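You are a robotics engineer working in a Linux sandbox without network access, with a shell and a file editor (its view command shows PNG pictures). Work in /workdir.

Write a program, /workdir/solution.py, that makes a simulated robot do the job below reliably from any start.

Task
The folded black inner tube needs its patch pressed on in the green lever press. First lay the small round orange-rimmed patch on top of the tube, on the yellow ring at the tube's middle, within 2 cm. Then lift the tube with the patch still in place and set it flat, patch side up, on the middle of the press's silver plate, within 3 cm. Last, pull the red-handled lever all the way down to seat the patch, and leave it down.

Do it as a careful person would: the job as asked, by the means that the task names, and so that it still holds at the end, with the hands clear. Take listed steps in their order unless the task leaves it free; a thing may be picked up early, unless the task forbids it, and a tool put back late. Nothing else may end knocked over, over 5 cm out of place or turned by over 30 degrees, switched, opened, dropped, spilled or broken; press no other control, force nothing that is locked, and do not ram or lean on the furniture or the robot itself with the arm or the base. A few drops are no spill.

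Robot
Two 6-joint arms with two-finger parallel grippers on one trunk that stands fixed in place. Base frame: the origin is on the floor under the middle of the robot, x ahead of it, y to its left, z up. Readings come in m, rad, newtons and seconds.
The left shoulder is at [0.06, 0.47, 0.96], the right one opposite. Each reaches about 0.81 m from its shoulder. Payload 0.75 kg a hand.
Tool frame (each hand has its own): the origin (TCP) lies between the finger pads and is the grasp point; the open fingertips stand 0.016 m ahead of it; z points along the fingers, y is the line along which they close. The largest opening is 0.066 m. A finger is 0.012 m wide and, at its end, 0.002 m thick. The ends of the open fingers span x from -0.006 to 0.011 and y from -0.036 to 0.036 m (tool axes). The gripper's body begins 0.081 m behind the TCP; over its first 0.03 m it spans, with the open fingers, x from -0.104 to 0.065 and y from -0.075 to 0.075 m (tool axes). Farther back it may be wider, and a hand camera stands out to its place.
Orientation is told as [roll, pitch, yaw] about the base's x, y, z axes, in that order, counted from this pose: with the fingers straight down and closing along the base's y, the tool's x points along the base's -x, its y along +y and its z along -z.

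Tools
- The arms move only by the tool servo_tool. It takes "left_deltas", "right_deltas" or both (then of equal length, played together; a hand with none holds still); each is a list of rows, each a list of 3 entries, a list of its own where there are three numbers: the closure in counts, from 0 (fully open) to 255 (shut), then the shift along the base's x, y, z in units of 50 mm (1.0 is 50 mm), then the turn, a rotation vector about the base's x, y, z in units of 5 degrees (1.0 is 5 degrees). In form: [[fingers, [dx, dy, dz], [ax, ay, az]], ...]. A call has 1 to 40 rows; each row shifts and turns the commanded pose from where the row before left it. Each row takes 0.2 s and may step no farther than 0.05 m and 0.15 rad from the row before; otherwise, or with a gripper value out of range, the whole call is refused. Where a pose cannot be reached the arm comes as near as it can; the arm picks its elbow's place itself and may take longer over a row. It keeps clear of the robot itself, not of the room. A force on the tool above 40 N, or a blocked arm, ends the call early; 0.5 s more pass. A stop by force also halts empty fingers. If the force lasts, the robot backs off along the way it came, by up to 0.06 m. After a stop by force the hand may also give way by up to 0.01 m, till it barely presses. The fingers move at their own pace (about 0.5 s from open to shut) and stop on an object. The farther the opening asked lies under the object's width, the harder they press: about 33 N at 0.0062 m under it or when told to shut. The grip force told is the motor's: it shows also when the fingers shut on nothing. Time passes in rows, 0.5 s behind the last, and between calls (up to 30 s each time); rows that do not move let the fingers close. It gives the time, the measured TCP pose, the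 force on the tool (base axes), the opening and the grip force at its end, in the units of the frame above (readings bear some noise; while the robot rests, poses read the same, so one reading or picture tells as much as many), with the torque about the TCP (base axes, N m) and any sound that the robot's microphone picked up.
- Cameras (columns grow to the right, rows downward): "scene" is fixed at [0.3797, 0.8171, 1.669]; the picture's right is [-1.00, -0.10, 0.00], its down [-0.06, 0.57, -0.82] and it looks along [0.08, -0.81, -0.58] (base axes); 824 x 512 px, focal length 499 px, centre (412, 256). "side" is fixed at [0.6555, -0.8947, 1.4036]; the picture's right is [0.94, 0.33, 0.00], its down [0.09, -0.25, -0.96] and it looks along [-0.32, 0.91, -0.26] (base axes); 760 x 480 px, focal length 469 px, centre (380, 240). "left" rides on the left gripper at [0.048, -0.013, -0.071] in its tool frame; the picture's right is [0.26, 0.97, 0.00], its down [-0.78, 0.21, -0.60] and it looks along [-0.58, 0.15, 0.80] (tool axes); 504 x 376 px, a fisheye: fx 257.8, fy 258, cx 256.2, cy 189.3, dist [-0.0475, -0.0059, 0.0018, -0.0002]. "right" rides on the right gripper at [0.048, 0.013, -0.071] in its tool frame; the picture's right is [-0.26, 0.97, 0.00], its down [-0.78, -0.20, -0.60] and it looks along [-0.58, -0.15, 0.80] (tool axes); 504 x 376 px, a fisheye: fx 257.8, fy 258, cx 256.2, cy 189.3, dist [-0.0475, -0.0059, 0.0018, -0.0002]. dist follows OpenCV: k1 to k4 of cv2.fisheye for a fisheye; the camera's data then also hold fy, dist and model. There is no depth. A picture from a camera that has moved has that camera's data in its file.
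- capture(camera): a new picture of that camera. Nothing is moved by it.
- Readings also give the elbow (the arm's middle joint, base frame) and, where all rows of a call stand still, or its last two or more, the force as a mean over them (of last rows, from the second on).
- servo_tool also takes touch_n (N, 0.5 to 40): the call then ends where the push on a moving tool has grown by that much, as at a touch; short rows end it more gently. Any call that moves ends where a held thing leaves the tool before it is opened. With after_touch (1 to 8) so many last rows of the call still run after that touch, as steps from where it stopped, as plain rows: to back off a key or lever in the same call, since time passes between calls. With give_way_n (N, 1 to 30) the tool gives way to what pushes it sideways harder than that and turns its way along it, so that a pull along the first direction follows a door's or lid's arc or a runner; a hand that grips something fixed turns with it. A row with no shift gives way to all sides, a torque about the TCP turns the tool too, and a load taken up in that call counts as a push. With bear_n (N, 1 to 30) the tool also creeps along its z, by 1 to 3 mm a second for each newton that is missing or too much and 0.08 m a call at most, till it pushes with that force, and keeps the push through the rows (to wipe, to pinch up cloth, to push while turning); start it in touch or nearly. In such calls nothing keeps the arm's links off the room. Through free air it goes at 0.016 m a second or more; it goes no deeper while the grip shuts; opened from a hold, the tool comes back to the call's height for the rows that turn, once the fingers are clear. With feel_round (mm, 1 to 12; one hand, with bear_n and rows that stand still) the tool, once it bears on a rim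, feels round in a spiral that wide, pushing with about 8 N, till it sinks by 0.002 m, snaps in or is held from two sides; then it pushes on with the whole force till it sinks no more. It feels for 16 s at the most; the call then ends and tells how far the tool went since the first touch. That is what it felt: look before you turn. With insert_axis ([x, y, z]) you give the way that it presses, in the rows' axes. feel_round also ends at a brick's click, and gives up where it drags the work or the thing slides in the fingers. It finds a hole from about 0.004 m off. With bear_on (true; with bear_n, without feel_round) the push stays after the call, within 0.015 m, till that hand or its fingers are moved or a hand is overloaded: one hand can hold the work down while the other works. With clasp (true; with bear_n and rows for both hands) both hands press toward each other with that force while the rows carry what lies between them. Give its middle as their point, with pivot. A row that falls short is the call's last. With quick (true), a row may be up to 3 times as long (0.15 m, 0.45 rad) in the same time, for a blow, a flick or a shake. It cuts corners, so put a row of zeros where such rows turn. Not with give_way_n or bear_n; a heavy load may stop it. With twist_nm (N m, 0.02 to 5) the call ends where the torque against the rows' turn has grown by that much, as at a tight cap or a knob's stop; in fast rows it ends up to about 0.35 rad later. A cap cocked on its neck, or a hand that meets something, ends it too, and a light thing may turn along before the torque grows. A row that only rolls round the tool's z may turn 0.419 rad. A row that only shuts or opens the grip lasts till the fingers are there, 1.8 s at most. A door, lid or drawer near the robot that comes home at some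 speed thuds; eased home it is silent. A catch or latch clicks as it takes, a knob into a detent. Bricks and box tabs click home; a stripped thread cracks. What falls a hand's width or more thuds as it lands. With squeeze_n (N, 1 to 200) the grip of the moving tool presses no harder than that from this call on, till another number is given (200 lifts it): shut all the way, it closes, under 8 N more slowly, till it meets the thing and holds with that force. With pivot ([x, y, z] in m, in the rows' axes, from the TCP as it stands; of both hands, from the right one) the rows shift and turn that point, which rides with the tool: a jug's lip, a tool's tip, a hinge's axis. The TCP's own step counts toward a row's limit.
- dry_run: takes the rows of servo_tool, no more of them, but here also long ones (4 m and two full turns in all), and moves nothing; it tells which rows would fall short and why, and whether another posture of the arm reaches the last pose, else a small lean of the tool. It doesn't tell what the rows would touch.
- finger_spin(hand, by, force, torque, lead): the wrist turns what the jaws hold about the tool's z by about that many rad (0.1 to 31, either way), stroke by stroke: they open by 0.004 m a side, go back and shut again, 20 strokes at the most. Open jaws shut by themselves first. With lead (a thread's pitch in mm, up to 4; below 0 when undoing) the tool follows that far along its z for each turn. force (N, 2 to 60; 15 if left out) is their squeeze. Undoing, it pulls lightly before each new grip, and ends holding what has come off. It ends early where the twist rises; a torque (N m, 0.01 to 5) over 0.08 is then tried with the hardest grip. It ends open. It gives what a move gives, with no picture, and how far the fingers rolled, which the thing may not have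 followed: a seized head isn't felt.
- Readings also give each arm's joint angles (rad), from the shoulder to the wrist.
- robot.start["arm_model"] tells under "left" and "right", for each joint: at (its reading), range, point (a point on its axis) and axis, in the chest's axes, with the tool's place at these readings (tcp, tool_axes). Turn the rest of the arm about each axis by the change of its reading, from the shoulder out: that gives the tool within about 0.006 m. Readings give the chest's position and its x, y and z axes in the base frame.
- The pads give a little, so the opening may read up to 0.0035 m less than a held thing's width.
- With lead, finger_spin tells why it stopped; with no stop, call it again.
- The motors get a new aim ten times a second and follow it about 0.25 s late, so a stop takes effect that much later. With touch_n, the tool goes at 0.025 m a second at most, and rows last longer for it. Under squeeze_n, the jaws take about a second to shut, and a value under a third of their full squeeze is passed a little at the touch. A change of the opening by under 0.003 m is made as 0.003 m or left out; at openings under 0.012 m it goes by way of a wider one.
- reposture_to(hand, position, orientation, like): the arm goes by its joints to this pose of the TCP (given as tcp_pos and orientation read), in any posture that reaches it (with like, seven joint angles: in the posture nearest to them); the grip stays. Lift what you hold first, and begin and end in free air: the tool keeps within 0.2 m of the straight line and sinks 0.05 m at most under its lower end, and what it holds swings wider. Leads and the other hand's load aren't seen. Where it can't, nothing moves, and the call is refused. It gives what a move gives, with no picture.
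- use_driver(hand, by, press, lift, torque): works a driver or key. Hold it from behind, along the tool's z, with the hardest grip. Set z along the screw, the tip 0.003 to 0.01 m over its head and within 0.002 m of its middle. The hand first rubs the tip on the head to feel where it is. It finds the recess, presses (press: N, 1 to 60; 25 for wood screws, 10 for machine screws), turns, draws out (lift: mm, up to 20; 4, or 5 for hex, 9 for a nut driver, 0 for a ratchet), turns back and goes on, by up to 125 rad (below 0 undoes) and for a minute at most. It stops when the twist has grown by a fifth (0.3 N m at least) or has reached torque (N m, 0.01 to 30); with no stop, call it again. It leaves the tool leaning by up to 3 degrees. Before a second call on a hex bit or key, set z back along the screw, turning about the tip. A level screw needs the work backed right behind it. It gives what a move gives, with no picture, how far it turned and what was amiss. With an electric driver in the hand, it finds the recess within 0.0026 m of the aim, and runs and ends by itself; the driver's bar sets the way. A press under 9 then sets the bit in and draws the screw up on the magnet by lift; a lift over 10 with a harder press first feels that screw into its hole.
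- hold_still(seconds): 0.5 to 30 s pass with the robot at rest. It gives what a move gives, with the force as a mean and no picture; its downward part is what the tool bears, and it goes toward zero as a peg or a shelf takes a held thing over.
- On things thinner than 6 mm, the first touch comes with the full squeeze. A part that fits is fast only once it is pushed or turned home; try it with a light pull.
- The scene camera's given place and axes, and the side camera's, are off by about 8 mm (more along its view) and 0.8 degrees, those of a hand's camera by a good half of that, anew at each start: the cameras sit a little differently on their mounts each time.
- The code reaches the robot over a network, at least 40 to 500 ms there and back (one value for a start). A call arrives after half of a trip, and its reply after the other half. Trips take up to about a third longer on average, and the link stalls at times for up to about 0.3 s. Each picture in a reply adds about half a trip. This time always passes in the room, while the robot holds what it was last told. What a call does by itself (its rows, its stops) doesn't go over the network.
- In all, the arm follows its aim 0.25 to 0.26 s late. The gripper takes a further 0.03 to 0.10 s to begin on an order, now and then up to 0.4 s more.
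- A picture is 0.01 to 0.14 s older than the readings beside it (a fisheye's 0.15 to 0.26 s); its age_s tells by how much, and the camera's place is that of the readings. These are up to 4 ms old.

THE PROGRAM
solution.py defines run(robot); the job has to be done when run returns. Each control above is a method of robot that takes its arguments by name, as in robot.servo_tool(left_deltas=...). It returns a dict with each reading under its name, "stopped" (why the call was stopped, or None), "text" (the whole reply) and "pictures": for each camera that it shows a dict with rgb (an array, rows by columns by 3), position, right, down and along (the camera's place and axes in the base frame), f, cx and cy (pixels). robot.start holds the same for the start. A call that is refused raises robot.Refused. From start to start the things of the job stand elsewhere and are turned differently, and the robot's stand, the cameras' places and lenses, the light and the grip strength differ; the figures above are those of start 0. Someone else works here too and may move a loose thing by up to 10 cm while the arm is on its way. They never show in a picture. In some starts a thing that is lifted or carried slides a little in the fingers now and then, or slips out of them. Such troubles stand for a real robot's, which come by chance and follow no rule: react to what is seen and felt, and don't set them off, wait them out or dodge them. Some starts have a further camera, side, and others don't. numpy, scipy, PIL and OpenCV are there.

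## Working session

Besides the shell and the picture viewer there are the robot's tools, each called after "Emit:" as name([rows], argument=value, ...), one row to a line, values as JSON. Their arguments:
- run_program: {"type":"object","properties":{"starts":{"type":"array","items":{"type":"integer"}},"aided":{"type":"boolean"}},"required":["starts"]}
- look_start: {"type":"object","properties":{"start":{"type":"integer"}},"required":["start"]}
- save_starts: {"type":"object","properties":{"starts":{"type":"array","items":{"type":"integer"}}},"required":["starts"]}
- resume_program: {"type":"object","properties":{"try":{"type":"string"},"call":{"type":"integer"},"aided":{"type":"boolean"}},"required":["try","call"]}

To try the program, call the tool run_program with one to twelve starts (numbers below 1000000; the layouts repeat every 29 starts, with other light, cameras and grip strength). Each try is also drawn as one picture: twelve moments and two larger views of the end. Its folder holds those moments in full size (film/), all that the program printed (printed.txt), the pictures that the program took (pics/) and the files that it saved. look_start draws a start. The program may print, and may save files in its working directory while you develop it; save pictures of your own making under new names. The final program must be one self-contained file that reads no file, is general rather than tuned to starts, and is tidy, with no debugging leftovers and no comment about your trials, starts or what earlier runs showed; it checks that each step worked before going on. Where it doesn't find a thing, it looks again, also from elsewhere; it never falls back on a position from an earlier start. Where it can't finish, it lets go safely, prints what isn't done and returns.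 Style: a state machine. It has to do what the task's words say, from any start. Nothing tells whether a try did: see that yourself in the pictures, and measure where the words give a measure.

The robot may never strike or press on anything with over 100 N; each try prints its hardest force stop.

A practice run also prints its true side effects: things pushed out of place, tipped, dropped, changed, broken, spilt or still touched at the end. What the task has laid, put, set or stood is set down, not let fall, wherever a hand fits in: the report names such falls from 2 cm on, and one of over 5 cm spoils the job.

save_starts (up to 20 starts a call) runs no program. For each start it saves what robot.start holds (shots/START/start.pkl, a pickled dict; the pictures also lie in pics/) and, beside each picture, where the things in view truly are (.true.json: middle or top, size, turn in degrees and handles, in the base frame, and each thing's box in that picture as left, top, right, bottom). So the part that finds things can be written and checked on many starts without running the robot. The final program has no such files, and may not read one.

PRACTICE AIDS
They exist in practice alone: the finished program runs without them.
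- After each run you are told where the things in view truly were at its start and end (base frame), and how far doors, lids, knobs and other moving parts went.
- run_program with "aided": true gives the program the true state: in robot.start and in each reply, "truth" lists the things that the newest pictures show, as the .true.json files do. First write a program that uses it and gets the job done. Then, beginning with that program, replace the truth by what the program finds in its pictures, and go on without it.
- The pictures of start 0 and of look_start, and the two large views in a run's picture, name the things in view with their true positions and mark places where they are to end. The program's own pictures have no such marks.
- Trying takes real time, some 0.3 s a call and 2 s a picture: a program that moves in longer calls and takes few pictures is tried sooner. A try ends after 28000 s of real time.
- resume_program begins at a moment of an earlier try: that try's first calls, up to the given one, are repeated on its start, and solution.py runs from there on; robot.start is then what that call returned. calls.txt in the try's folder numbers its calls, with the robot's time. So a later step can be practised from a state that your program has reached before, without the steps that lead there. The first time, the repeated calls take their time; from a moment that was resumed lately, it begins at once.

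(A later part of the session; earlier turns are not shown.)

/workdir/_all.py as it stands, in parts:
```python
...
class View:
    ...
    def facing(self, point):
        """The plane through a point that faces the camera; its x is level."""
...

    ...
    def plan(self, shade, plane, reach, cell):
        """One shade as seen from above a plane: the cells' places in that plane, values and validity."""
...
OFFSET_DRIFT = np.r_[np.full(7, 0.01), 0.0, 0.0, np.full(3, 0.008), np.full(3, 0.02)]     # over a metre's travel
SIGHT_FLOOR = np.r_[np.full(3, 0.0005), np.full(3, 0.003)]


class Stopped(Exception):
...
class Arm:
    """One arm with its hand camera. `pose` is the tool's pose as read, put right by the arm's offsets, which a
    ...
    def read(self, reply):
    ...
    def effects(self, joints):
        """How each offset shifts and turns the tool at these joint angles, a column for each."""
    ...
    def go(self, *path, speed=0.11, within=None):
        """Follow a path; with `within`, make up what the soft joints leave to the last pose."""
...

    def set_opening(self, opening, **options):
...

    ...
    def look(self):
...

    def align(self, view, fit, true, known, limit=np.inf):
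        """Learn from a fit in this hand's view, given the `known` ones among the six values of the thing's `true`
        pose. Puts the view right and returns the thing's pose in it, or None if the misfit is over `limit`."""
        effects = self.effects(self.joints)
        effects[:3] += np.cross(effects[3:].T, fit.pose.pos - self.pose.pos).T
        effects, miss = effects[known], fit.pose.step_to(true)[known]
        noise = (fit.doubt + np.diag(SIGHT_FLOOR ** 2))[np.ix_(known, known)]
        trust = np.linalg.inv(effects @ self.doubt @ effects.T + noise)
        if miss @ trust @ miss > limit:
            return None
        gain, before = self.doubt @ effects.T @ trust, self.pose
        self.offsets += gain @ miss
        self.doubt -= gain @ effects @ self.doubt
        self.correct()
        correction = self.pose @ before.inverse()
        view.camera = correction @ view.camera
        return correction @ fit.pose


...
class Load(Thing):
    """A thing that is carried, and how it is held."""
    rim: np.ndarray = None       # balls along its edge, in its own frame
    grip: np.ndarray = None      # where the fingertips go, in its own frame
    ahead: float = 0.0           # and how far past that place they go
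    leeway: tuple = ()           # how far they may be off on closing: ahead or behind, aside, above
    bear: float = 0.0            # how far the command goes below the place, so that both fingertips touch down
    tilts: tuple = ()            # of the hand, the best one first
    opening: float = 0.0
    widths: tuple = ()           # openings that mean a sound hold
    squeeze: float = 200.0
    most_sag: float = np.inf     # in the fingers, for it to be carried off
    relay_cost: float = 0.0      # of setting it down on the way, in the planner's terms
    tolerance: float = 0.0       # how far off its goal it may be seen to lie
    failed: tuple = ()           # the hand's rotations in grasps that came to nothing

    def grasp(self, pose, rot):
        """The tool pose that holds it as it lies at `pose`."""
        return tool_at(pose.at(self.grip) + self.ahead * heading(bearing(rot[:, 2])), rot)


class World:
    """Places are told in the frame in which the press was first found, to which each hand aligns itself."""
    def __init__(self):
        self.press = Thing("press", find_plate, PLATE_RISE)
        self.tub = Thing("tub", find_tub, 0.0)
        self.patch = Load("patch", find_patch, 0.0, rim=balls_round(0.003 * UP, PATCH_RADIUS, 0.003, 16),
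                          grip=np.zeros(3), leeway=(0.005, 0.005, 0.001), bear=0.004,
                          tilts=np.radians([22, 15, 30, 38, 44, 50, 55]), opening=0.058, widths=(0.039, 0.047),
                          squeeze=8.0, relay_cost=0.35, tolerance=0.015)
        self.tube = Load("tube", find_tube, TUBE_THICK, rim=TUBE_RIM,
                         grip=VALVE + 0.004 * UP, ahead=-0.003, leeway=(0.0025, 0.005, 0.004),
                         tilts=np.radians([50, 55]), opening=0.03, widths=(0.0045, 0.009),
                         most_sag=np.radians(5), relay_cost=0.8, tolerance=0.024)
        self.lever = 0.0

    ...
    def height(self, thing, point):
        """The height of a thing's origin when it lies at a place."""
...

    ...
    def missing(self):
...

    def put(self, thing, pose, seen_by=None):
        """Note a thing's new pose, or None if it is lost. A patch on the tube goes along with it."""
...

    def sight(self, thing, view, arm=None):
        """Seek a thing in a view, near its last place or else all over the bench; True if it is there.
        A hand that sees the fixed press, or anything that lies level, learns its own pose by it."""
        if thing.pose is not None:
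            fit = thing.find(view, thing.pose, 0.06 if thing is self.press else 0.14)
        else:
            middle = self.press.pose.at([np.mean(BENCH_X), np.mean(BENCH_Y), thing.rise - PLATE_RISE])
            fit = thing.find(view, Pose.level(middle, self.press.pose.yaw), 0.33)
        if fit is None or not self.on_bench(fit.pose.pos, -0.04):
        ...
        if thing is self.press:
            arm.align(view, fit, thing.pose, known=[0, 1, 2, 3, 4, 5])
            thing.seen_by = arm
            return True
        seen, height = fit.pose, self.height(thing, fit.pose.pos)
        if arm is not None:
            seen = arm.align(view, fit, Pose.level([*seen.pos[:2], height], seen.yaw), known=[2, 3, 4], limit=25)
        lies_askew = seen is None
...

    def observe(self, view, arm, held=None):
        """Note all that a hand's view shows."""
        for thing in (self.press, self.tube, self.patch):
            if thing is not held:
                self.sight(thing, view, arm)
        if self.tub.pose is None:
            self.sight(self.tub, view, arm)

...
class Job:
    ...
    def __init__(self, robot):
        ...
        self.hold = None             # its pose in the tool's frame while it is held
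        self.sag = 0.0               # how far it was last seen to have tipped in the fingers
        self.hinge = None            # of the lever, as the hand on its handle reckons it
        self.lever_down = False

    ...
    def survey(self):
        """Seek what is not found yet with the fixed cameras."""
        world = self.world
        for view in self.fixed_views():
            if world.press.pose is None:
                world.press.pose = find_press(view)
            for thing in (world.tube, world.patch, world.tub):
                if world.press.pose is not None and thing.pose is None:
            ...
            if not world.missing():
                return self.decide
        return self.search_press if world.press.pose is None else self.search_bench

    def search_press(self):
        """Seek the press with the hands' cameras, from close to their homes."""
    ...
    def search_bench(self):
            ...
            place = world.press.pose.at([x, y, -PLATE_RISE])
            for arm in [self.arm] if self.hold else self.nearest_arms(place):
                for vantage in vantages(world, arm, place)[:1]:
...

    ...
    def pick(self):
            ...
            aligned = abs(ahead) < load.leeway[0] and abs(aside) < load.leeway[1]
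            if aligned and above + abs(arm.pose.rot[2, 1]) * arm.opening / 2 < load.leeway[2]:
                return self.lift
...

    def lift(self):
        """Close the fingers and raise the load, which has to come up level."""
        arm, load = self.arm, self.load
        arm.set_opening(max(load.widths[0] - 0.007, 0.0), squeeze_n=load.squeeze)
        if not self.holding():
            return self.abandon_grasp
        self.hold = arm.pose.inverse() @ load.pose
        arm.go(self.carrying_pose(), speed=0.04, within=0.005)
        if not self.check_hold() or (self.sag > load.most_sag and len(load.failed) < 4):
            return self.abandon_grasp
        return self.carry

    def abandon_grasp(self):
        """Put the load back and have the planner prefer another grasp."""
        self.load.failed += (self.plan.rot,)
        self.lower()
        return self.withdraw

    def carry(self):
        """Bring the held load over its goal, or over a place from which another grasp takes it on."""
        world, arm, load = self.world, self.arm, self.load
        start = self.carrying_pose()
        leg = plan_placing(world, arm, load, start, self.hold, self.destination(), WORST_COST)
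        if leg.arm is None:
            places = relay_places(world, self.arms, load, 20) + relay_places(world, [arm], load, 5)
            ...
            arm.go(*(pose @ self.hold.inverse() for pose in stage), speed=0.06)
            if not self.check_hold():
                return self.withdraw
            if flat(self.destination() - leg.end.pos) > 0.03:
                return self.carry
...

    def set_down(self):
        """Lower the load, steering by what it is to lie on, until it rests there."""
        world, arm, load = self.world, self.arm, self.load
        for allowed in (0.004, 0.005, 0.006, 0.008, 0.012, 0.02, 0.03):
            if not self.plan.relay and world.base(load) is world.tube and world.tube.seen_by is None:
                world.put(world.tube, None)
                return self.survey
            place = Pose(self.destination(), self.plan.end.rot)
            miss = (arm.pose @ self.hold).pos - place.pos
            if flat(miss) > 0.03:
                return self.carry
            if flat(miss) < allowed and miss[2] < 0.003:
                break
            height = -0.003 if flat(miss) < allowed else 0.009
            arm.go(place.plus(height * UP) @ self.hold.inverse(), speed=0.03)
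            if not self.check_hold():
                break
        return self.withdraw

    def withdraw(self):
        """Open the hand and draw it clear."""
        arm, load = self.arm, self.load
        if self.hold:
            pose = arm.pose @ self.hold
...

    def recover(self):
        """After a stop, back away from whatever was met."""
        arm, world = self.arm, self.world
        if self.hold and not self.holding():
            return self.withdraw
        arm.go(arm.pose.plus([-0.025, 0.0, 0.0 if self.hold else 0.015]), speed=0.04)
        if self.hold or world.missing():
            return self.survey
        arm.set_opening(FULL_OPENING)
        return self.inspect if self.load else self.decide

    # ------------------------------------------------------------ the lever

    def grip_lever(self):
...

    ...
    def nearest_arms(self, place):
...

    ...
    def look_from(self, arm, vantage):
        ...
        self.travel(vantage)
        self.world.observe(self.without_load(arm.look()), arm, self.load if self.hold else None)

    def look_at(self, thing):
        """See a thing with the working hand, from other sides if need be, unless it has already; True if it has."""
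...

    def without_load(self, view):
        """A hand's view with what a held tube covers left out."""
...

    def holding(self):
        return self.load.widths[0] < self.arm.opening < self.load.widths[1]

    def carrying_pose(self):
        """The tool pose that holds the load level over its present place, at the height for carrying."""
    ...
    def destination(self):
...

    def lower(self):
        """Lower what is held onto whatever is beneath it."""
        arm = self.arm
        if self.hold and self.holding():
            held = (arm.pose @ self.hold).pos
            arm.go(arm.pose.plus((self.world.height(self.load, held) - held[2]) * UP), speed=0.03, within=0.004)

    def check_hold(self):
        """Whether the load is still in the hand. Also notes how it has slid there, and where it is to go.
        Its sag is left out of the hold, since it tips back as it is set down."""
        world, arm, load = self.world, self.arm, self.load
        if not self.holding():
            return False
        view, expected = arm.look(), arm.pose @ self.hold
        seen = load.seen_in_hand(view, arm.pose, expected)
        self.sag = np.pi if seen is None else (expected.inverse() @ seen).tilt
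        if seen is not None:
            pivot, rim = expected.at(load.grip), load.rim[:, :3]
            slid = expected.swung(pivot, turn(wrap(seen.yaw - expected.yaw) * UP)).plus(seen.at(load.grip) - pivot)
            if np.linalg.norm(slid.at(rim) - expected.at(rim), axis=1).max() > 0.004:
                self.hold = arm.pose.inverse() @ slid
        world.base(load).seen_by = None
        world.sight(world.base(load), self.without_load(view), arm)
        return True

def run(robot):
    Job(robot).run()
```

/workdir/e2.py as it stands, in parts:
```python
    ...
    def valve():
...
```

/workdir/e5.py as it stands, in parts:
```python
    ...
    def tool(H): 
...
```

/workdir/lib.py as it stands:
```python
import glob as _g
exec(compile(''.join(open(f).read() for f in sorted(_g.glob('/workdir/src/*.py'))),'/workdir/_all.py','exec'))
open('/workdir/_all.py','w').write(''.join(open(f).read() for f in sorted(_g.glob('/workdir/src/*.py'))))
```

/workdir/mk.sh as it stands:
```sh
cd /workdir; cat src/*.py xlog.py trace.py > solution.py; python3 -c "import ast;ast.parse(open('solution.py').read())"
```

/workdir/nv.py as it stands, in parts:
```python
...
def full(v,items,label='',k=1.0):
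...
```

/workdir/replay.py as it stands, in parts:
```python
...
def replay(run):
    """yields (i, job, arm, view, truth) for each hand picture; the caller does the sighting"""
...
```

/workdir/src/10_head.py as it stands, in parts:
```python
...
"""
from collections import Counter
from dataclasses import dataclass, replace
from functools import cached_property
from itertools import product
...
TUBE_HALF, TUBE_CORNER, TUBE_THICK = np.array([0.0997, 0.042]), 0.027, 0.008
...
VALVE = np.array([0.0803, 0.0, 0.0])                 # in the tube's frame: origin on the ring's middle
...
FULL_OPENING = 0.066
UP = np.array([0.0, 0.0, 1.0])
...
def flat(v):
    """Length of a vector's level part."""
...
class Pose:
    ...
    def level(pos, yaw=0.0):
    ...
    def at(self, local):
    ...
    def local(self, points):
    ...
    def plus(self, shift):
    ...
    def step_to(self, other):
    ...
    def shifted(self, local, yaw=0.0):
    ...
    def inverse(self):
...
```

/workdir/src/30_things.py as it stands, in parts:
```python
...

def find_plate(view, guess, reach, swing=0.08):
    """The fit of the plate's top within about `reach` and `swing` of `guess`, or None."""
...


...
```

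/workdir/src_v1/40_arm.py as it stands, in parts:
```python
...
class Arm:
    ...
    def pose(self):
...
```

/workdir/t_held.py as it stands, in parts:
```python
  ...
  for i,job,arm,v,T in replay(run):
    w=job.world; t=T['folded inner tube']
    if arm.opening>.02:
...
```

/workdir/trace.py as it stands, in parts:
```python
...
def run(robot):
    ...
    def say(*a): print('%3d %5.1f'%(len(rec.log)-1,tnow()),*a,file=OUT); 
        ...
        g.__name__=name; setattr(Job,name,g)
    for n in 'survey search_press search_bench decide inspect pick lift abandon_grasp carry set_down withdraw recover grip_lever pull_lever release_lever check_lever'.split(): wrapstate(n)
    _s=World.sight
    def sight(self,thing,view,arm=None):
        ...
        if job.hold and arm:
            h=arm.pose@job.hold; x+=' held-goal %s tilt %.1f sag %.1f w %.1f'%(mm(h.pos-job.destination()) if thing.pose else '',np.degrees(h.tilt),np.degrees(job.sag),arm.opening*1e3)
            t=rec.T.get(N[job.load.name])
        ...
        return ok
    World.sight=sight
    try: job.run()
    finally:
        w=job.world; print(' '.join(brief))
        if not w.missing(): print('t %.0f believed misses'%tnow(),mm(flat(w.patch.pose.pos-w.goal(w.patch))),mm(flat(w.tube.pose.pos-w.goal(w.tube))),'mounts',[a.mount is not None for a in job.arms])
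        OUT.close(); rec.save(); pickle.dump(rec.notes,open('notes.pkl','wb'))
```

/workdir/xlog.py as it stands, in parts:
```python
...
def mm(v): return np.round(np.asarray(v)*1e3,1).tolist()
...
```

```bash
cd /workdir && head -150 runs/012_start3/trace.txt; cat t_plate.py; cat lk2.py
```

```text
  0   0.0 SURVEY 
  1   0.0    saw tube err [1.1, 3.8]
  1   0.0    saw patch err [3.3, 5.6]
  1   0.0 INSPECT 
  3   7.1    saw press  cam [-9.0, -10.0, -1.0]
  3   7.1    saw tube err [0.8, 0.9] cam [-0.0, -0.0, 0.0]
  3   7.1    no patch 
  5  10.3    saw press  cam [0.0, 2.0, 3.0]
  5  10.3    saw tube err [-0.8, 2.0] cam [-1.0, -0.0, 0.0]
  5  10.3    saw patch err [-2.8, 4.2] cam [-1.0, 2.0, -4.0]
  5  10.3 PICK patch right tilt 22 az 54 cost 0.00 
  8  14.1    saw patch err [-4.8, 4.1] cam [-0.0, 0.0, -3.0] tip [-16.7, -0.9, 35.7] roll 0.0
 10  15.4    saw patch err [-4.5, 4.2] cam [0.0, -0.0, 1.0] tip [-9.0, -0.5, 22.5] roll 0.2
 12  16.7    saw patch err [-4.5, 4.9] cam [0.0, 0.0, 1.0] tip [-0.5, -1.9, 12.3] roll -0.1
 14  18.2    saw patch err [-3.9, 4.5] cam [0.0, -0.0, 1.0] tip [2.6, -0.4, -1.0] roll 0.1
 14  18.2 LIFT 
 18  23.0    no tube  held-goal [-163.1, -10.5, 19.8] tilt 0.1 sag 0.6 w 41.8 z 0.910 true 0.91 0
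 18  23.0 CARRY patch right tilt 22 az 54 cost 0.00 
 20  25.8    saw tube err [-0.0, 6.6] cam [-0.0, 0.0, 2.0] held-goal [-109.5, -11.2, 17.6] tilt 0.4 sag 0.7 w 41.8 z 0.908 true 0.905 0
 22  28.4    saw tube err [-1.1, 3.1] cam [-0.0, 0.0, 1.0] held-goal [-54.0, -4.6, 15.8] tilt 0.3 sag 0.8 w 41.8 z 0.906 true 0.902 0
 24  31.3    saw tube err [-1.3, 2.9] cam [0.0, 0.0, 1.0] held-goal [0.3, 1.3, 16.9] tilt 0.3 sag 0.6 w 41.8 z 0.907 true 0.902 1
 24  31.3 SET_DOWN 
 26  33.2    saw tube err [-1.5, 3.2] cam [-0.0, 0.0, 0.0] held-goal [3.5, 1.2, 2.4] tilt 0.6 sag 0.6 w 41.8 z 0.892 true 0.888 0
 26  33.2 WITHDRAW w 41.8
 30  39.2 INSPECT 
 32  41.2    saw press  cam [0.0, 0.0, 0.0]
 32  41.2    saw tube err [0.3, 2.4] cam [0.0, -1.0, 0.0]
 32  41.2    saw patch err [-0.7, 4.6] cam [-0.0, 1.0, -1.0]
 33  47.4 INSPECT 
 35  50.6    saw press  cam [-7.0, -12.0, 1.0]
 35  50.6    no tube 
 35  50.6    no patch 
 37  56.9    no press 
 37  56.9    saw tube err [-1.2, -2.3] cam [0.0, -0.0, 2.0] tip [-21.6, -46.9, 98.6] roll 0.7
 37  56.9    saw patch err [-2.3, -1.3] cam [-0.0, 0.0, -0.0]
 37  56.9 PICK tube left tilt 50 az -33 cost 0.53 
 40  62.4    saw tube err [1.4, -2.7] cam [2.0, -1.0, 1.0] tip [-32.8, 1.7, 38.3] roll 0.8
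 42  64.1    saw tube err [2.8, -3.5] cam [0.0, 0.0, -0.0] tip [-20.0, 0.3, 16.5] roll 0.7
 44  65.6    saw tube err [1.2, -2.0] cam [0.0, -0.0, 0.0] tip [-5.3, 0.8, 4.8] roll -0.1
 46  66.8    saw tube err [1.8, -3.2] cam [-0.0, -0.0, -1.0] tip [-4.8, -0.6, -3.3] roll -0.2
 46  66.8 LIFT 
 50  71.0    no press  held-goal [48.2, -283.4, 16.0] tilt 0.3 sag 0.8 w 5.8 z 0.916 true 0.916 0
 50  71.0 CARRY tube left tilt 50 az -33 cost 0.53 
 52  74.4    saw press  cam [-4.0, 2.0, -1.0] held-goal [-17.5, -248.3, 30.4] tilt 1.1 sag 1.1 w 5.8 z 0.930 true 0.93 1
 54  77.5    saw press  cam [4.0, -3.0, 1.0] held-goal [-24.9, -177.2, 27.4] tilt 0.3 sag 0.7 w 5.8 z 0.927 true 0.929 1
 56  80.5    saw press  cam [0.0, 0.0, 0.0] held-goal [-39.0, -102.3, 31.8] tilt 1.7 sag 1.2 w 5.8 z 0.932 true 0.93 2
 58  82.8    saw press  cam [-8.0, 5.0, 4.0] held-goal [-48.5, -36.3, 36.1] tilt 1.7 sag 1.5 w 5.8 z 0.936 true 0.931 1
 60  85.0    saw press  cam [4.0, -4.0, -3.0] held-goal [10.1, 6.5, 23.3] tilt 1.2 sag 3.0 w 5.8 z 0.923 true 0.921 1
 60  85.0 SET_DOWN 
 62  87.3    no press  held-goal [-0.0, -5.4, 12.3] tilt 0.9 sag 1.7 w 5.8 z 0.912 true 0.912 0
 64  88.8    saw press  cam [1.0, -0.0, -1.0] held-goal [-10.5, -7.7, 3.3] tilt 0.7 sag 2.6 w 5.8 z 0.903 true 0.904 1
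 66  91.0    no press  held-goal [4.7, 16.0, 13.5] tilt 0.6 sag 6.4 w 5.8 z 0.913 true 0.91 1
 68  93.5    saw press  cam [-19.0, -40.0, 14.0] held-goal [-19.9, -44.6, 22.0] tilt 1.0 sag 10.0 w 5.8 z 0.922 true 0.905 0
 68  93.5 CARRY tube left tilt 50 az -34 cost 0.16 
 70  95.8    no press  held-goal [-6.0, -6.3, 13.1] tilt 0.6 sag 1.5 w 5.8 z 0.913 true 0.9 1
 70  95.8 SET_DOWN 
 72  98.3    no press  held-goal [2.7, 5.1, 11.6] tilt 0.9 sag 180.0 w 5.8 z 0.912 true 0.9 0
 74 100.4    no press  held-goal [5.7, 6.3, 14.2] tilt 0.6 sag 6.0 w 5.8 z 0.914 true 0.9 0
 76 101.8    no press  held-goal [3.0, 0.3, 15.9] tilt 0.9 sag 6.4 w 6.1 z 0.916 true 0.9 0
 77 103.7   STOPPED stopped in row 5 (left hand): the force on the tool passed its limit at 50 N (the readings
 77 103.7 RECOVER 
 78 105.3 SURVEY 
 79 105.3 CARRY tube left tilt 50 az 14 cost 0.08 
 81 106.8    no press  held-goal [-11.4, -5.7, 14.4] tilt 1.1 sag 3.0 w 5.8 z 0.914 true 0.9 2
 81 106.8 SET_DOWN 
 83 108.8    no press  held-goal [2.3, 5.2, 12.4] tilt 0.9 sag 10.3 w 5.8 z 0.912 true 0.9 0
 85 110.6    no press  held-goal [2.2, 1.6, 18.0] tilt 1.2 sag 6.4 w 5.8 z 0.918 true 0.899 1
 86 112.4   STOPPED stopped in row 5 (left hand): the force on the tool passed its limit at 56 N (the readings
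 86 112.4 RECOVER 
 87 114.0 SURVEY 
 88 114.0 CARRY tube left tilt 50 az 31 cost 0.08 
 90 115.5    no press  held-goal [-8.3, -2.5, 15.8] tilt 0.2 sag 6.1 w 5.8 z 0.916 true 0.899 1
 90 115.5 SET_DOWN 
 92 117.3    no press  held-goal [4.7, 12.0, 16.2] tilt 0.8 sag 10.1 w 5.8 z 0.916 true 0.9 0
 94 120.4    no press  held-goal [2.4, -4.2, 20.5] tilt 2.0 sag 7.3 w 6.4 z 0.921 true 0.9 1
 95 122.1   STOPPED stopped in row 5 (left hand): the force on the tool passed its limit at 40 N (the readings
 95 122.1 RECOVER 
 96 123.7 SURVEY 
 97 123.7 CARRY tube left tilt 50 az 24 cost 0.10 
 99 125.2    no press  held-goal [-5.1, -0.7, 16.6] tilt 0.8 sag 7.1 w 5.8 z 0.917 true 0.9 0
 99 125.2 SET_DOWN 
101 126.5    no press  held-goal [0.5, -3.4, 17.6] tilt 0.7 sag 7.5 w 6.1 z 0.918 true 0.9 0
102 128.1   STOPPED stopped in row 4 (left hand): the force on the tool passed its limit at 44 N (the readings
102 128.1 RECOVER 
103 129.7 SURVEY 
104 129.7 CARRY tube left tilt 50 az 15 cost 0.08 
106 131.2    no press  held-goal [-6.2, 1.0, 18.1] tilt 0.5 sag 7.1 w 5.8 z 0.918 true 0.9 1
106 131.2 SET_DOWN 
108 132.6    no press  held-goal [-0.0, -0.9, 17.8] tilt 0.6 sag 7.4 w 6.1 z 0.918 true 0.9 0
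109 134.1   STOPPED stopped in row 4 (left hand): the force on the tool passed its limit at 40 N (the readings
109 134.1 RECOVER 
110 135.7 SURVEY 
111 135.7 CARRY tube left tilt 50 az 24 cost 0.07 
113 137.2    no press  held-goal [-6.0, -0.0, 17.4] tilt 0.1 sag 6.7 w 5.8 z 0.917 true 0.9 1
113 137.2 SET_DOWN 
115 138.6    no press  held-goal [-0.5, -1.4, 17.5] tilt 0.6 sag 10.6 w 6.1 z 0.917 true 0.9 0
116 140.4   STOPPED stopped in row 4 (left hand): the force on the tool passed its limit at 41 N (the readings
116 140.4 RECOVER 
117 142.0 SURVEY 
118 142.0 CARRY tube left tilt 50 az 24 cost 0.07 
120 143.5    no press  held-goal [-9.0, -7.1, 15.9] tilt 0.6 sag 6.2 w 5.8 z 0.916 true 0.9 0
120 143.5 SET_DOWN 
122 145.4    no press  held-goal [2.5, 0.6, 16.0] tilt 0.8 sag 6.4 w 5.8 z 0.916 true 0.9 0
123 147.0   STOPPED stopped in row 4 (left hand): the force on the tool passed its limit at 40 N (the readings
123 147.0 RECOVER 
124 148.6 SURVEY 
125 148.6 CARRY tube left tilt 50 az 24 cost 0.07 
127 150.1    no press  held-goal [-5.0, -7.4, 18.8] tilt 0.6 sag 13.5 w 5.8 z 0.919 true 0.9 2
127 150.1 SET_DOWN 
129 153.0    no press  held-goal [-1.0, -5.4, 19.0] tilt 1.1 sag 9.9 w 5.8 z 0.919 true 0.899 1
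131 154.7    no press  held-goal [-7.9, -7.0, 17.9] tilt 1.5 sag 11.4 w 5.8 z 0.918 true 0.899 2
133 157.0    no press  held-goal [12.2, 11.1, 18.3] tilt 1.3 sag 10.6 w 5.8 z 0.918 true 0.9 1
135 159.8    no press  held-goal [1.6, 3.0, 22.1] tilt 1.9 sag 14.8 w 5.8 z 0.922 true 0.898 2
136 161.8   STOPPED stopped in row 3 (left hand): the force on the tool passed its limit at 50 N (the readings
136 161.8 RECOVER 
137 163.3 SURVEY 
138 163.3 CARRY tube left tilt 50 az 32 cost 0.10 
140 164.8    no press  held-goal [-3.3, 8.1, 17.4] tilt 1.0 sag 6.9 w 5.8 z 0.917 true 0.9 0
140 164.8 SET_DOWN 
142 166.6    no press  held-goal [2.5, 5.3, 18.1] tilt 0.9 sag 10.6 w 6.1 z 0.918 true 0.9 0
143 168.2   STOPPED stopped in row 2 (left hand): the force on the tool passed its limit at 40 N (the readings
143 168.2 RECOVER 
144 169.7 SURVEY 
145 169.7 CARRY tube left tilt 50 az 17 cost 0.09 
147 171.2    no press  held-goal [-6.6, 2.0, 17.8] tilt 0.7 sag 6.9 w 6.1 z 0.918 true 0.9 0
147 171.2 SET_DOWN 
149 172.7    no press  held-goal [2.4, -1.1, 18.4] tilt 0.8 sag 180.0 w 6.1 z 0.918 true 0.9 0
150 175.0   STOPPED stopped in row 3 (left hand): the force on the tool passed its limit at 41 N (the readings
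150 175.0 RECOVER 
151 176.6 SURVEY 
152 176.6 CARRY tube left tilt 50 az 26 cost 0.09 
154 178.1    no press  held-goal [-6.3, 0.5, 17.8] tilt 0.6 sag 6.9 w 6.1 z 0.918 true 0.9 0
154 178.1 SET_DOWN 
156 179.5    no press  held-goal [0.5, -0.6, 18.3] tilt 0.6 sag 7.0 w 6.1 z 0.918 true 0.9 0
157 180.9   STOPPED stopped in row 3 (left hand): the force on the tool passed its limit at 40 N (the readings
157 180.9 RECOVER 
158 182.5 SURVEY 
159 182.5 CARRY tube left tilt 50 az 24 cost 0.09 
161 183.9    no press  held-goal [-5.7, -0.0, 17.6] tilt 0.6 sag 180.0 w 6.1 z 0.918 true 0.9 0
161 183.9 SET_DOWN 
163 186.2    no press  held-goal [0.9, -0.9, 18.4] tilt 0.6 sag 7.2 w 6.1 z 0.918 true 0.9 0
164 187.7   STOPPED stopped in row 3 (left hand): the force on the tool passed its limit at 40 N (the readings
164 187.7 RECOVER 
165 189.2 SURVEY 
166 189.2 CARRY tube left tilt 50 az 24 cost 0.09 
168 190.7    no press  held-goal [-5.7, -0.3, 17.5] tilt 0.7 sag 6.9 w 6.1 z 0.918 true 0.9 0
168 190.7 SET_DOWN 
170 192.2    no press  held-goal [-4.3, -8.7, 15.4] tilt 0.5 sag 11.0 w 6.1 z 0.915 true 0.9 0
172 194.6    no press  held-goal [6.0, -1.5, 15.4] tilt 0.9 sag 6.8 w 6.1 z 0.915 true 0.9 0
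174 196.0    no press  held-goal [6.8, -0.5, 15.7] tilt 1.0 sag 6.6 w 6.1 z 0.916 true 0.9 0
from nv import *
import time
ims=[]; run=sys.argv[1]; lo,hi=int(sys.argv[2]),int(sys.argv[3]); first=None; seen=set()
for n in notes(run,'press'):
    v=n['view']
    if not v.fisheye or not lo<=n['idx']<=hi: continue
    t=n['T']['vulcaniser plate']; top=np.array(t.get('top') or t['centre']); top[2]=.9
    g=Pose.level(top+([.015,.02,0] if n['cam']=='left' else [-.01,0,0])) if len(sys.argv)>4 else n['guess']
    t0=time.time(); r=find_plate(v,g,.06); fit,start=LAST[0]
    print(n['idx'],n['cam'],r is not None,np.round((fit.pose.pos-top)*1e3),np.round(np.degrees(rotvec(fit.pose.rot)),1),fs(fit),'%.2f'%(time.time()-t0))
    ims.append(full(v,[(start,plate_model,(255,255,0)),(fit.pose,plate_model,None)],'%d %s'%(n['idx'],r is not None)))
show(ims[:20],5)
from nv import *
# usage: lk2.py cols scale name RUN:idx,idx ...   (guess in yellow, raw fit by edge agreement)
cols=int(sys.argv[1]); k=float(sys.argv[2]); name=sys.argv[3]; ims=[]
M={'press':plate_model,'tube':tube_model,'patch':patch_model}
for a in sys.argv[4:]:
    run,idx=a.split(':'); idx=[int(i) for i in idx.split(',')]
    for n in notes(run,name):
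        if n['idx'] not in idx: continue
        v=n['view']; items=[(n['guess'],M[name],(255,255,0))]
        if n['ok']: items.append((v.camera@n['cam2'].inverse()@n['res'],M[name],None))
        im=full(v,items,'%s %d %s'%(run[-2:],n['idx'],n['ok']),k); im=(255*(im/255.)**.75).astype(np.uint8)
        ims.append(cv2.resize(im,(int(504*k),int(376*k)),interpolation=cv2.INTER_AREA))
show(ims,cols)
```

```bash
cd /workdir && cat dbg.py nv.py | head -70; cat > t_pred.py <<'E'
from replay import *
import sys
_al=Arm.align; CH=[]
def al(s,view,fit,true,known,limit=np.inf):
    e=s.effects(s.joints); e[:3]+=np.cross(e[3:].T,fit.pose.pos-s.pose.pos).T; e=e[known]; m=fit.pose.step_to(true)[known]
    n=(fit.doubt+np.diag(SIGHT_FLOOR**2))[np.ix_(known,known)]
    if len(known)==6: CH.append(round(float(m@np.linalg.inv(e@s.doubt@e.T+n)@m),1))
    return _al(s,view,fit,true,known,limit)
Arm.align=al
for run in sys.argv[1:]:
  hold=None; CH.clear(); k=0
  for i,job,arm,v,T in replay(run):
    w=job.world; t=T['folded inner tube']; pl=T['vulcaniser plate']
    if arm.opening>.02:
        hold=None
        if arm.opening>.06: w.observe(v,arm)
        elif arm.opening<.035: w.sight(w.tube,v,arm)
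        elif arm.opening>.05: w.sight(w.patch,v,arm)
        else: w.sight(w.tube,v,arm)
        last=arm.pose.inverse()@w.tube.pose if w.tube.pose is not None else None
        continue
    k+=1
    if k>12: break
    h=arm.pose@last
    print(run,i,'err',np.round((w.press.pose.local(h.pos)[:2]-np.array(t['centre'])[:2]+pl['top'][:2])*1e3),'z %.0f'%((h.pos[2]-TUBE_THICK/2-t['centre'][2])*1e3),'tilt %.1f'%np.degrees(h.tilt),t['tilt'])
  print(CH)
E
python3 t_pred.py 012_start0 012_start1 012_start2 012_start3
```

```text
from lib import *
def overlay(v,items,centre=None,half=70,size=380,label=''):
    """items: (pose, model)"""
    c=v.project(items[0][0].pos) if centre is None else centre
    k=size/(2*half); M=np.array([[k,0,-(c[0]-half)*k],[0,k,-(c[1]-half)*k]])
    im=cv2.warpAffine(np.asarray(v.picture['rgb']),M,(size,size),flags=cv2.INTER_CUBIC)
    for pose,model in items:
        if pose is None: continue
        for e in model(pose.local(v.camera.pos)):
            uv,n,off,vis,f=trace(v,pose,e,3.4)
            for p,nn,o,vv,ff in zip(uv,n,off,vis,f):
                q=(p-c+half)*k
                cv2.circle(im,(int(q[0]),int(q[1])),1,(0,255,0) if ff and abs(o)<1.2 else (255,0,255) if vv else (0,0,255),-1)
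    if v.fisheye: im=im[::-1,::-1].copy()
    cv2.putText(im,label,(3,14),0,.5,(0,255,255),1); return im
def show(L,cols=4):
    L=list(L)
    while len(L)%cols: L.append(np.zeros_like(L[0]))
    cv2.imwrite('/workdir/view/z.png',np.vstack([np.hstack(L[i:i+cols]) for i in range(0,len(L),cols)])[...,::-1])
def fs(f): return ' '.join('%s %.2f/%.2f'%(k,f.found[k],f.shown[k]) for k in f.found)
import pickle
R0=np.diag([-1.,1.,-1.])
def toolpose(r,h): return Pose(np.array(r[h+'_tcp_pos']),Rotation.from_euler('xyz',r[h+'_orientation']).as_matrix()@R0)
def mount_of(pic,tool,w):
    v=View(pic); seen=fingertip_offset(v,tool,w)
    return None if seen is None else v.camera.inverse()@tool@seen.inverse()@v.camera
def handview(pic,tool,w,mount):
    v=View(pic,mount)
    for hull in finger_hulls(w): v.hide(tool.at(hull))
    return v
def resid(v,pose,model,reach=4):
    out={}
    for e in model(pose.local(v.camera.pos)):
        uv,n,off,vis,f=trace(v,pose,e,reach); out.setdefault(e.name,[]).extend(off[f])
    return {k:np.array(a) for k,a in out.items()}
def shots(run,h):
    """yield (index, view, tool, opening, truth) for hand pictures of a recorded run"""
    import glob
    L=pickle.load(open(glob.glob(f'/workdir/runs/{run}*')[0]+'/log.pkl','rb')); last=L[0][2]; items=[]; mounts=[]
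    for i,(n,k,r) in enumerate(L):
        if h+'_tcp_pos' in r: last=r
        if h in r.get('pictures',{}): items.append((i,r,toolpose(last,h),last[h+'_gripper_width']))
    mount=None
    for i,r,tool,w in items:
        if w>.045: mount=mount_of(r['pictures'][h],tool,w)
        if mount: break
    for i,r,tool,w in items[1:]:
        yield i,handview(r['pictures'][h],tool,w,mount),tool,w,{t['name']:t for t in r.get('truth',[])}
def rect(v,p,res=.0003,hx=.12,hy=.06):
    X,Y=np.meshgrid(np.arange(-hx,hx,res),np.arange(hy,-hy,-res)); uv=v.project(p.at(np.stack([X,Y,0*X],-1))).astype(np.float32)
    o=cv2.remap(np.asarray(v.picture['rgb']),uv[...,0],uv[...,1],cv2.INTER_CUBIC); return (255*(o/255.)**.7).astype(np.uint8)
from dbg import *
import glob,sys
def notes(run,name=None):
    d=glob.glob(f'/workdir/runs/{run}*')[0]
    L=pickle.load(open(d+'/log.pkl','rb')); N=pickle.load(open(d+'/notes.pkl','rb'))
    T={}
    for idx,nm,ok,guess,cam,cam2,res,blind in N:
        if name and nm!=name: continue
        r=L[idx][2]
        if not r.get('pictures'): continue
        pic=list(r['pictures'].values())[0]
        v=View(pic); v.camera=Pose(*cam); v.blind=np.unpackbits(blind)[:v.blind.size].reshape(v.blind.shape).astype(np.float32)
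        T={}
        for n,k,rr in L[:idx+1]:
            for t in rr.get('truth') or []: T[t['name']]=t
        yield dict(idx=idx,name=nm,ok=ok,guess=guess and Pose(*guess),view=v,cam2=Pose(*cam2),res=res and Pose(*res),T=T,cam=list(r['pictures'])[0])
def full(v,items,label='',k=1.0):
    im=np.asarray(v.picture['rgb']).copy()
    im[v.blind>0]=(im[v.blind>0]*0.6+np.array([0,0,60])).astype(np.uint8)
012_start0 52 err [-0. -0.] z -12 tilt 0.4 1
012_start0 54 err [-1. -0.] z -13 tilt 1.9 2
012_start0 56 err [-1. -0.] z -13 tilt 2.1 2
012_start0 58 err [-1. -2.] z -13 tilt 1.1 1
012_start0 60 err [-2. -2.] z -14 tilt 0.6 1
012_start0 62 err [-2. -2.] z -14 tilt 0.8 0
[1.5, 0.0, 2.9, 0.0, 0.2, 0.3]
012_start1 51 err [-2. -1.] z -13 tilt 0.5 2
012_start1 71 err [ 3. -2.] z -15 tilt 0.3 0
012_start1 73 err [ 5. -1.] z -14 tilt 1.6 2
012_start1 75 err [ 6. -1.] z -15 tilt 1.6 2
012_start1 77 err [ 7. -2.] z -14 tilt 0.4 1
012_start1 79 err [ 6. -1.] z -15 tilt 1.5 2
012_start1 81 err [ 5. -2.] z -13 tilt 2.2 4
012_start1 83 err [ 6. -2.] z -14 tilt 1.9 4
[2.3, 1.3, 0.1, 5.9, 0.6, 0.1, 0.1, 0.2, 0.1, 0.0, 0.0, 0.0, 0.0, 0.0, 0.0, 0.0, 0.1, 0.0, 0.0, 0.0, 0.0, 0.0, 0.0, 0.0, 0.0, 0.0, 0.0]
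012_start2 76 err [ 2. -0.] z -15 tilt 0.4 0
012_start2 78 err [2. 1.] z -13 tilt 1.8 2
012_start2 80 err [3. 1.] z -13 tilt 1.2 2
012_start2 82 err [2. 1.] z -14 tilt 0.6 1
012_start2 84 err [2. 2.] z -13 tilt 0.5 1
012_start2 86 err [1. 1.] z -12 tilt 1.2 0
[2.7, 0.2, 1.3, 0.2, 0.2, 0.1, 0.0, 0.0, 0.0, 0.0, 0.0, 0.0, 0.0, 0.0, 0.0, 0.0, 0.0, 0.0, 0.0, 0.0, 0.0, 0.0, 0.0, 0.0, 0.0]
012_start3 50 err [ 1. -2.] z -13 tilt 0.4 0
012_start3 52 err [ 1. -2.] z -12 tilt 1.5 1
012_start3 54 err [ 3. -2.] z -12 tilt 1.4 1
012_start3 56 err [ 4. -0.] z -12 tilt 2.6 2
012_start3 58 err [5. 0.] z -12 tilt 2.0 1
012_start3 60 err [5. 1.] z -12 tilt 1.7 1
012_start3 62 err [5. 0.] z -12 tilt 0.9 0
012_start3 64 err [5. 1.] z -12 tilt 1.3 1
012_start3 66 err [5. 1.] z -12 tilt 1.1 1
012_start3 68 err [5. 0.] z -12 tilt 0.4 0
012_start3 70 err [6. 1.] z -12 tilt 2.0 1
012_start3 72 err [7. 6.] z -10 tilt 2.2 0
[1.1, 0.7, 0.1, 0.5]
```

```bash
cd /workdir && cp -r src src_v2 && python3 - <<'E'
import re
def sub(f,a,b,n=1):
    s=open(f).read(); assert s.count(a)>=1,(f,a); open(f,'w').write(s.replace(a,b,n))
T='src/30_things.py'; A='src/40_arm.py'; W='src/50_world.py'; J='src/70_job.py'; H='src/10_head.py'
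sub(H,"from collections import Counter\n","from collections import Counter\nfrom contextlib import suppress\n")
sub(T,'''def find_plate(view''','''class TubeWatch:
    """The look of the tube's middle as the fingers closed on the valve. It moves in the hand's view if the tube slides."""
    REACH, CELL = 0.065, 0.0005

    def __init__(self, view, tool, tube):
        window = view.facing(tube.pos)
        self.hold, self.window = tool.inverse() @ tube, tool.inverse() @ window
        self.response = window.rot[:, :2].T @ np.c_[np.cross(UP, tube.pos - tube.at(VALVE)), -VALVE[0] * UP]
        places, warmth, _ = view.plan("brass", window, self.REACH, self.CELL)
        self.look = warmth[np.ix_(np.abs(places[:, 0, 0]) < 0.032, np.abs(places[0, :, 1]) < 0.008)]

    def level_hold(self, view, tool):
        """The tube's pose in the tool's frame, as it may have swung about the valve; None if it sags."""
        _, warmth, _ = view.plan("brass", tool @ self.window, self.REACH, self.CELL)
        match = cv2.matchTemplate(warmth, self.look, cv2.TM_CCOEFF_NORMED)
        best = np.unravel_index(match.argmax(), match.shape)
        swing, sag = np.linalg.pinv(self.response) @ (self.CELL * (best - (np.array(match.shape) - 1) / 2))
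        if match[best] < 0.65 or abs(sag) > np.radians(5):
            return None
        return self.hold.shifted(VALVE, swing).shifted(-VALVE)


def find_plate(view''')
sub(A,'''    def align(self, view, fit, true, known, limit=np.inf):''','''    def align(self, view, fit, true, known):''')
sub(A,"or None if the misfit is over `limit`.","or None if no likely offsets explain it.")
sub(A,"if miss @ trust @ miss > limit:","if miss @ trust @ miss > MOST_MISFIT:")
sub(A,"SIGHT_FLOOR = np.r_[np.full(3, 0.0005), np.full(3, 0.003)]\n","SIGHT_FLOOR = np.r_[np.full(3, 0.0005), np.full(3, 0.003)]\nMOST_MISFIT = 25.0           # of a sighting, in squared standard deviations\n")
sub(W,'''            arm.align(view, fit, thing.pose, known=[0, 1, 2, 3, 4, 5])
            thing.seen_by = arm
''','''            if arm.align(view, fit, thing.pose, known=[0, 1, 2, 3, 4, 5]) is None:
                arm.doubt *= 2
                return False
            thing.seen_by = arm
''')
sub(W,", known=[2, 3, 4], limit=25)",", known=[2, 3, 4])")
sub(W,"    most_sag: float = np.inf     # in the fingers, for it to be carried off\n","")
sub(W,"                         most_sag=np.radians(5), relay_cost","                         relay_cost")
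sub(W,"leeway=(0.005, 0.005, 0.001)","leeway=(0.005, 0.005, 0.0)")
sub(W,'''    def observe(self, view, arm, held=None):
        """Note all that a hand's view shows."""
        for thing in (self.press, self.tube, self.patch):
            if thing is not held:
                self.sight(thing, view, arm)
''','''    def observe(self, view, arm):
        """Note all that a hand's view shows."""
        for thing in (self.press, self.tube, self.patch):
            self.sight(thing, view, arm)
''')
sub(J,"        self.sag = 0.0               # how far it was last seen to have tipped in the fingers\n","        self.watch = None            # on the tube while it is held\n")
sub(J,'''                return self.decide
        return self.search_press if''','''                return self.decide
        if self.hold:
            return self.put_down
        return self.search_press if''')
sub(J,"for arm in [self.arm] if self.hold else self.nearest_arms(place):","for arm in self.nearest_arms(place):")
sub(J,'''        world = self.world
        self.look_at(world.press)
''','''        world = self.world
        if world.missing():
            return self.survey
        self.look_at(world.press)
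''')
sub(J,"arm.opening / 2 < load.leeway[2]:","arm.opening / 2 < load.leeway[2] + borne / 4:")
s=open(J).read()
a=s.index("    def lift(self):"); b=s.index("    def carry(self):")
s=s[:a]+'''    def lift(self):
        """Close the fingers and raise the load. The tube has to come up level."""
        arm, load = self.arm, self.load
        arm.set_opening(max(load.widths[0] - 0.007, 0.0), squeeze_n=load.squeeze)
        if not self.holding():
            return self.abandon_grasp
        self.hold = arm.pose.inverse() @ load.pose
        self.watch = TubeWatch(arm.look(), arm.pose, load.pose) if load is self.world.tube else None
        arm.go(self.carrying_pose(), speed=0.04, within=0.005)
        if not self.holding() or (not self.look_while_holding() and len(load.failed) < 3):
            return self.abandon_grasp
        return self.carry

    def abandon_grasp(self):
        """Have the planner prefer another grasp."""
        self.load.failed += (self.plan.rot,)
        return self.put_down

    def put_down(self):
        """Leave what is held on whatever is beneath it."""
        self.lower()
        return self.withdraw

'''+s[b:]
s=s.replace('''            if not self.check_hold():
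                return self.withdraw
            if flat(self.destination()''','''            if not self.holding():
                return self.withdraw
            self.look_while_holding()
            if flat(self.destination()''')
a=s.index("    def set_down(self):"); b=s.index("    def withdraw(self):")
s=s[:a]+'''    def set_down(self):
        """Lower the load, steering by what it is to lie on, until it rests there."""
        world, arm, load = self.world, self.arm, self.load
        descents = 0
        for allowed in load.tolerance * np.array([0.3, 0.4, 0.5, 0.6, 0.7, 0.8]):
            if load is world.patch and not self.plan.relay and world.tube.seen_by is None:
                world.put(world.tube, None)
                return self.survey
            place = Pose(self.destination(), self.plan.end.rot)
            miss = (arm.pose @ self.hold).pos - place.pos
            if flat(miss) > 0.03:
                return self.carry
            over = flat(miss) < allowed
            if over and (miss[2] < 0.003 or descents == 2):
                return self.withdraw
            descents = descents + 1 if over else 0
            arm.go(place.plus((-0.003 if over else 0.009) * UP) @ self.hold.inverse(), speed=0.03)
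            if not self.holding():
                break
            self.look_while_holding()
        return self.put_down

'''+s[b:]
a=s.index("    def recover(self):"); b=s.index("    # ------------------------------------------------------------ the lever")
s=s[:a]+'''    def recover(self):
        """After a stop, back away from whatever was met. What is still held is put down, to be taken anew."""
        arm = self.arm
        if self.hold and not self.holding():
            return self.withdraw
        if self.hold:
            arm.go(arm.pose.plus([-0.01, 0.0, 0.0]), speed=0.04)
            return self.abandon_grasp
        arm.go(arm.pose.plus([-0.025, 0.0, 0.015]), speed=0.04)
        arm.set_opening(FULL_OPENING, squeeze_n=200)
        return self.inspect if self.load else self.survey

'''+s[b:]
s=s.replace("self.world.observe(self.without_load(arm.look()), arm, self.load if self.hold else None)","self.world.observe(arm.look(), arm)")
a=s.index("    def without_load(self"); b=s.index("    def holding(self):")
s=s[:a]+s[b:]
a=s.index("    def lower(self):"); b=s.index("def run(robot):")
s=s[:a]+'''    def lower(self):
        """Lower what is held until it is down, or the robot stops it there."""
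        arm = self.arm
        if self.hold and self.holding():
            held = (arm.pose @ self.hold).pos
            with suppress(Stopped):
                arm.go(arm.pose.plus((self.world.height(self.load, held) - held[2]) * UP), speed=0.03, within=0.005)

    def look_while_holding(self):
        """See where the tube is: before a hand that brings the patch, or in the hand. False if it sags there."""
        world, arm = self.world, self.arm
        view = arm.look()
        if self.load is world.patch:
            world.tube.seen_by = None
            world.sight(world.tube, view, arm)
            return True
        hold = self.watch.level_hold(view, arm.pose)
        if hold is not None and np.linalg.norm(hold.pos - self.hold.pos) > 0.004:
            self.hold = hold
        return hold is not None


'''+s[b:]
open(J,'w').write(s)
s=open('trace.py').read()
s=s.replace("'survey search_press search_bench decide inspect pick lift abandon_grasp carry","'survey search_press search_bench decide inspect pick lift abandon_grasp put_down carry")
s=s.replace("tilt %.1f sag %.1f w %.1f'%(mm(h.pos-job.destination()) if thing.pose else '',np.degrees(h.tilt),np.degrees(job.sag),arm.opening*1e3)","tilt %.1f w %.1f'%(mm(h.pos-job.destination()) if thing.pose else '',np.degrees(h.tilt),arm.opening*1e3)")
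s=s.replace("    World.sight=sight\n","""    World.sight=sight
    _l=TubeWatch.level_hold
    def level_hold(self,view,tool):
        r=_l(self,view,tool); h=tool@job.hold; t=rec.T.get(N['tube']); pl=rec.T.get(N['press'])
        x='held-goal %s z %.3f tilt %.1f w %.1f'%(mm(h.pos-job.destination()),h.pos[2]-TUBE_THICK,np.degrees(h.tilt),job.arm.opening*1e3)
        if t and pl: x+=' err %s true %s %s'%(mm(job.world.press.pose.local(h.pos)[:2]-np.array(t['centre'])[:2]+pl['top'][:2]),t['foot_top_z'][0],t['tilt'])
        if r is None: brief.append('SAG')
        say('   watch','SAG' if r is None else 'swing %.1f'%np.degrees((self.hold.inverse()@r).yaw),x); return r
    TubeWatch.level_hold=level_hold
""")
open('trace.py','w').write(s)
E
grep -n "def hide\|\.hide(" src/*.py; sh mk.sh; python3 -m pyflakes _all.py 2>/dev/null | head
```

```text
src/20_view.py:47:    def hide(self, points, margin=4):
src/40_arm.py:152:            view.hide(self.pose.at(hull), 4 if self.mount else 20)
```

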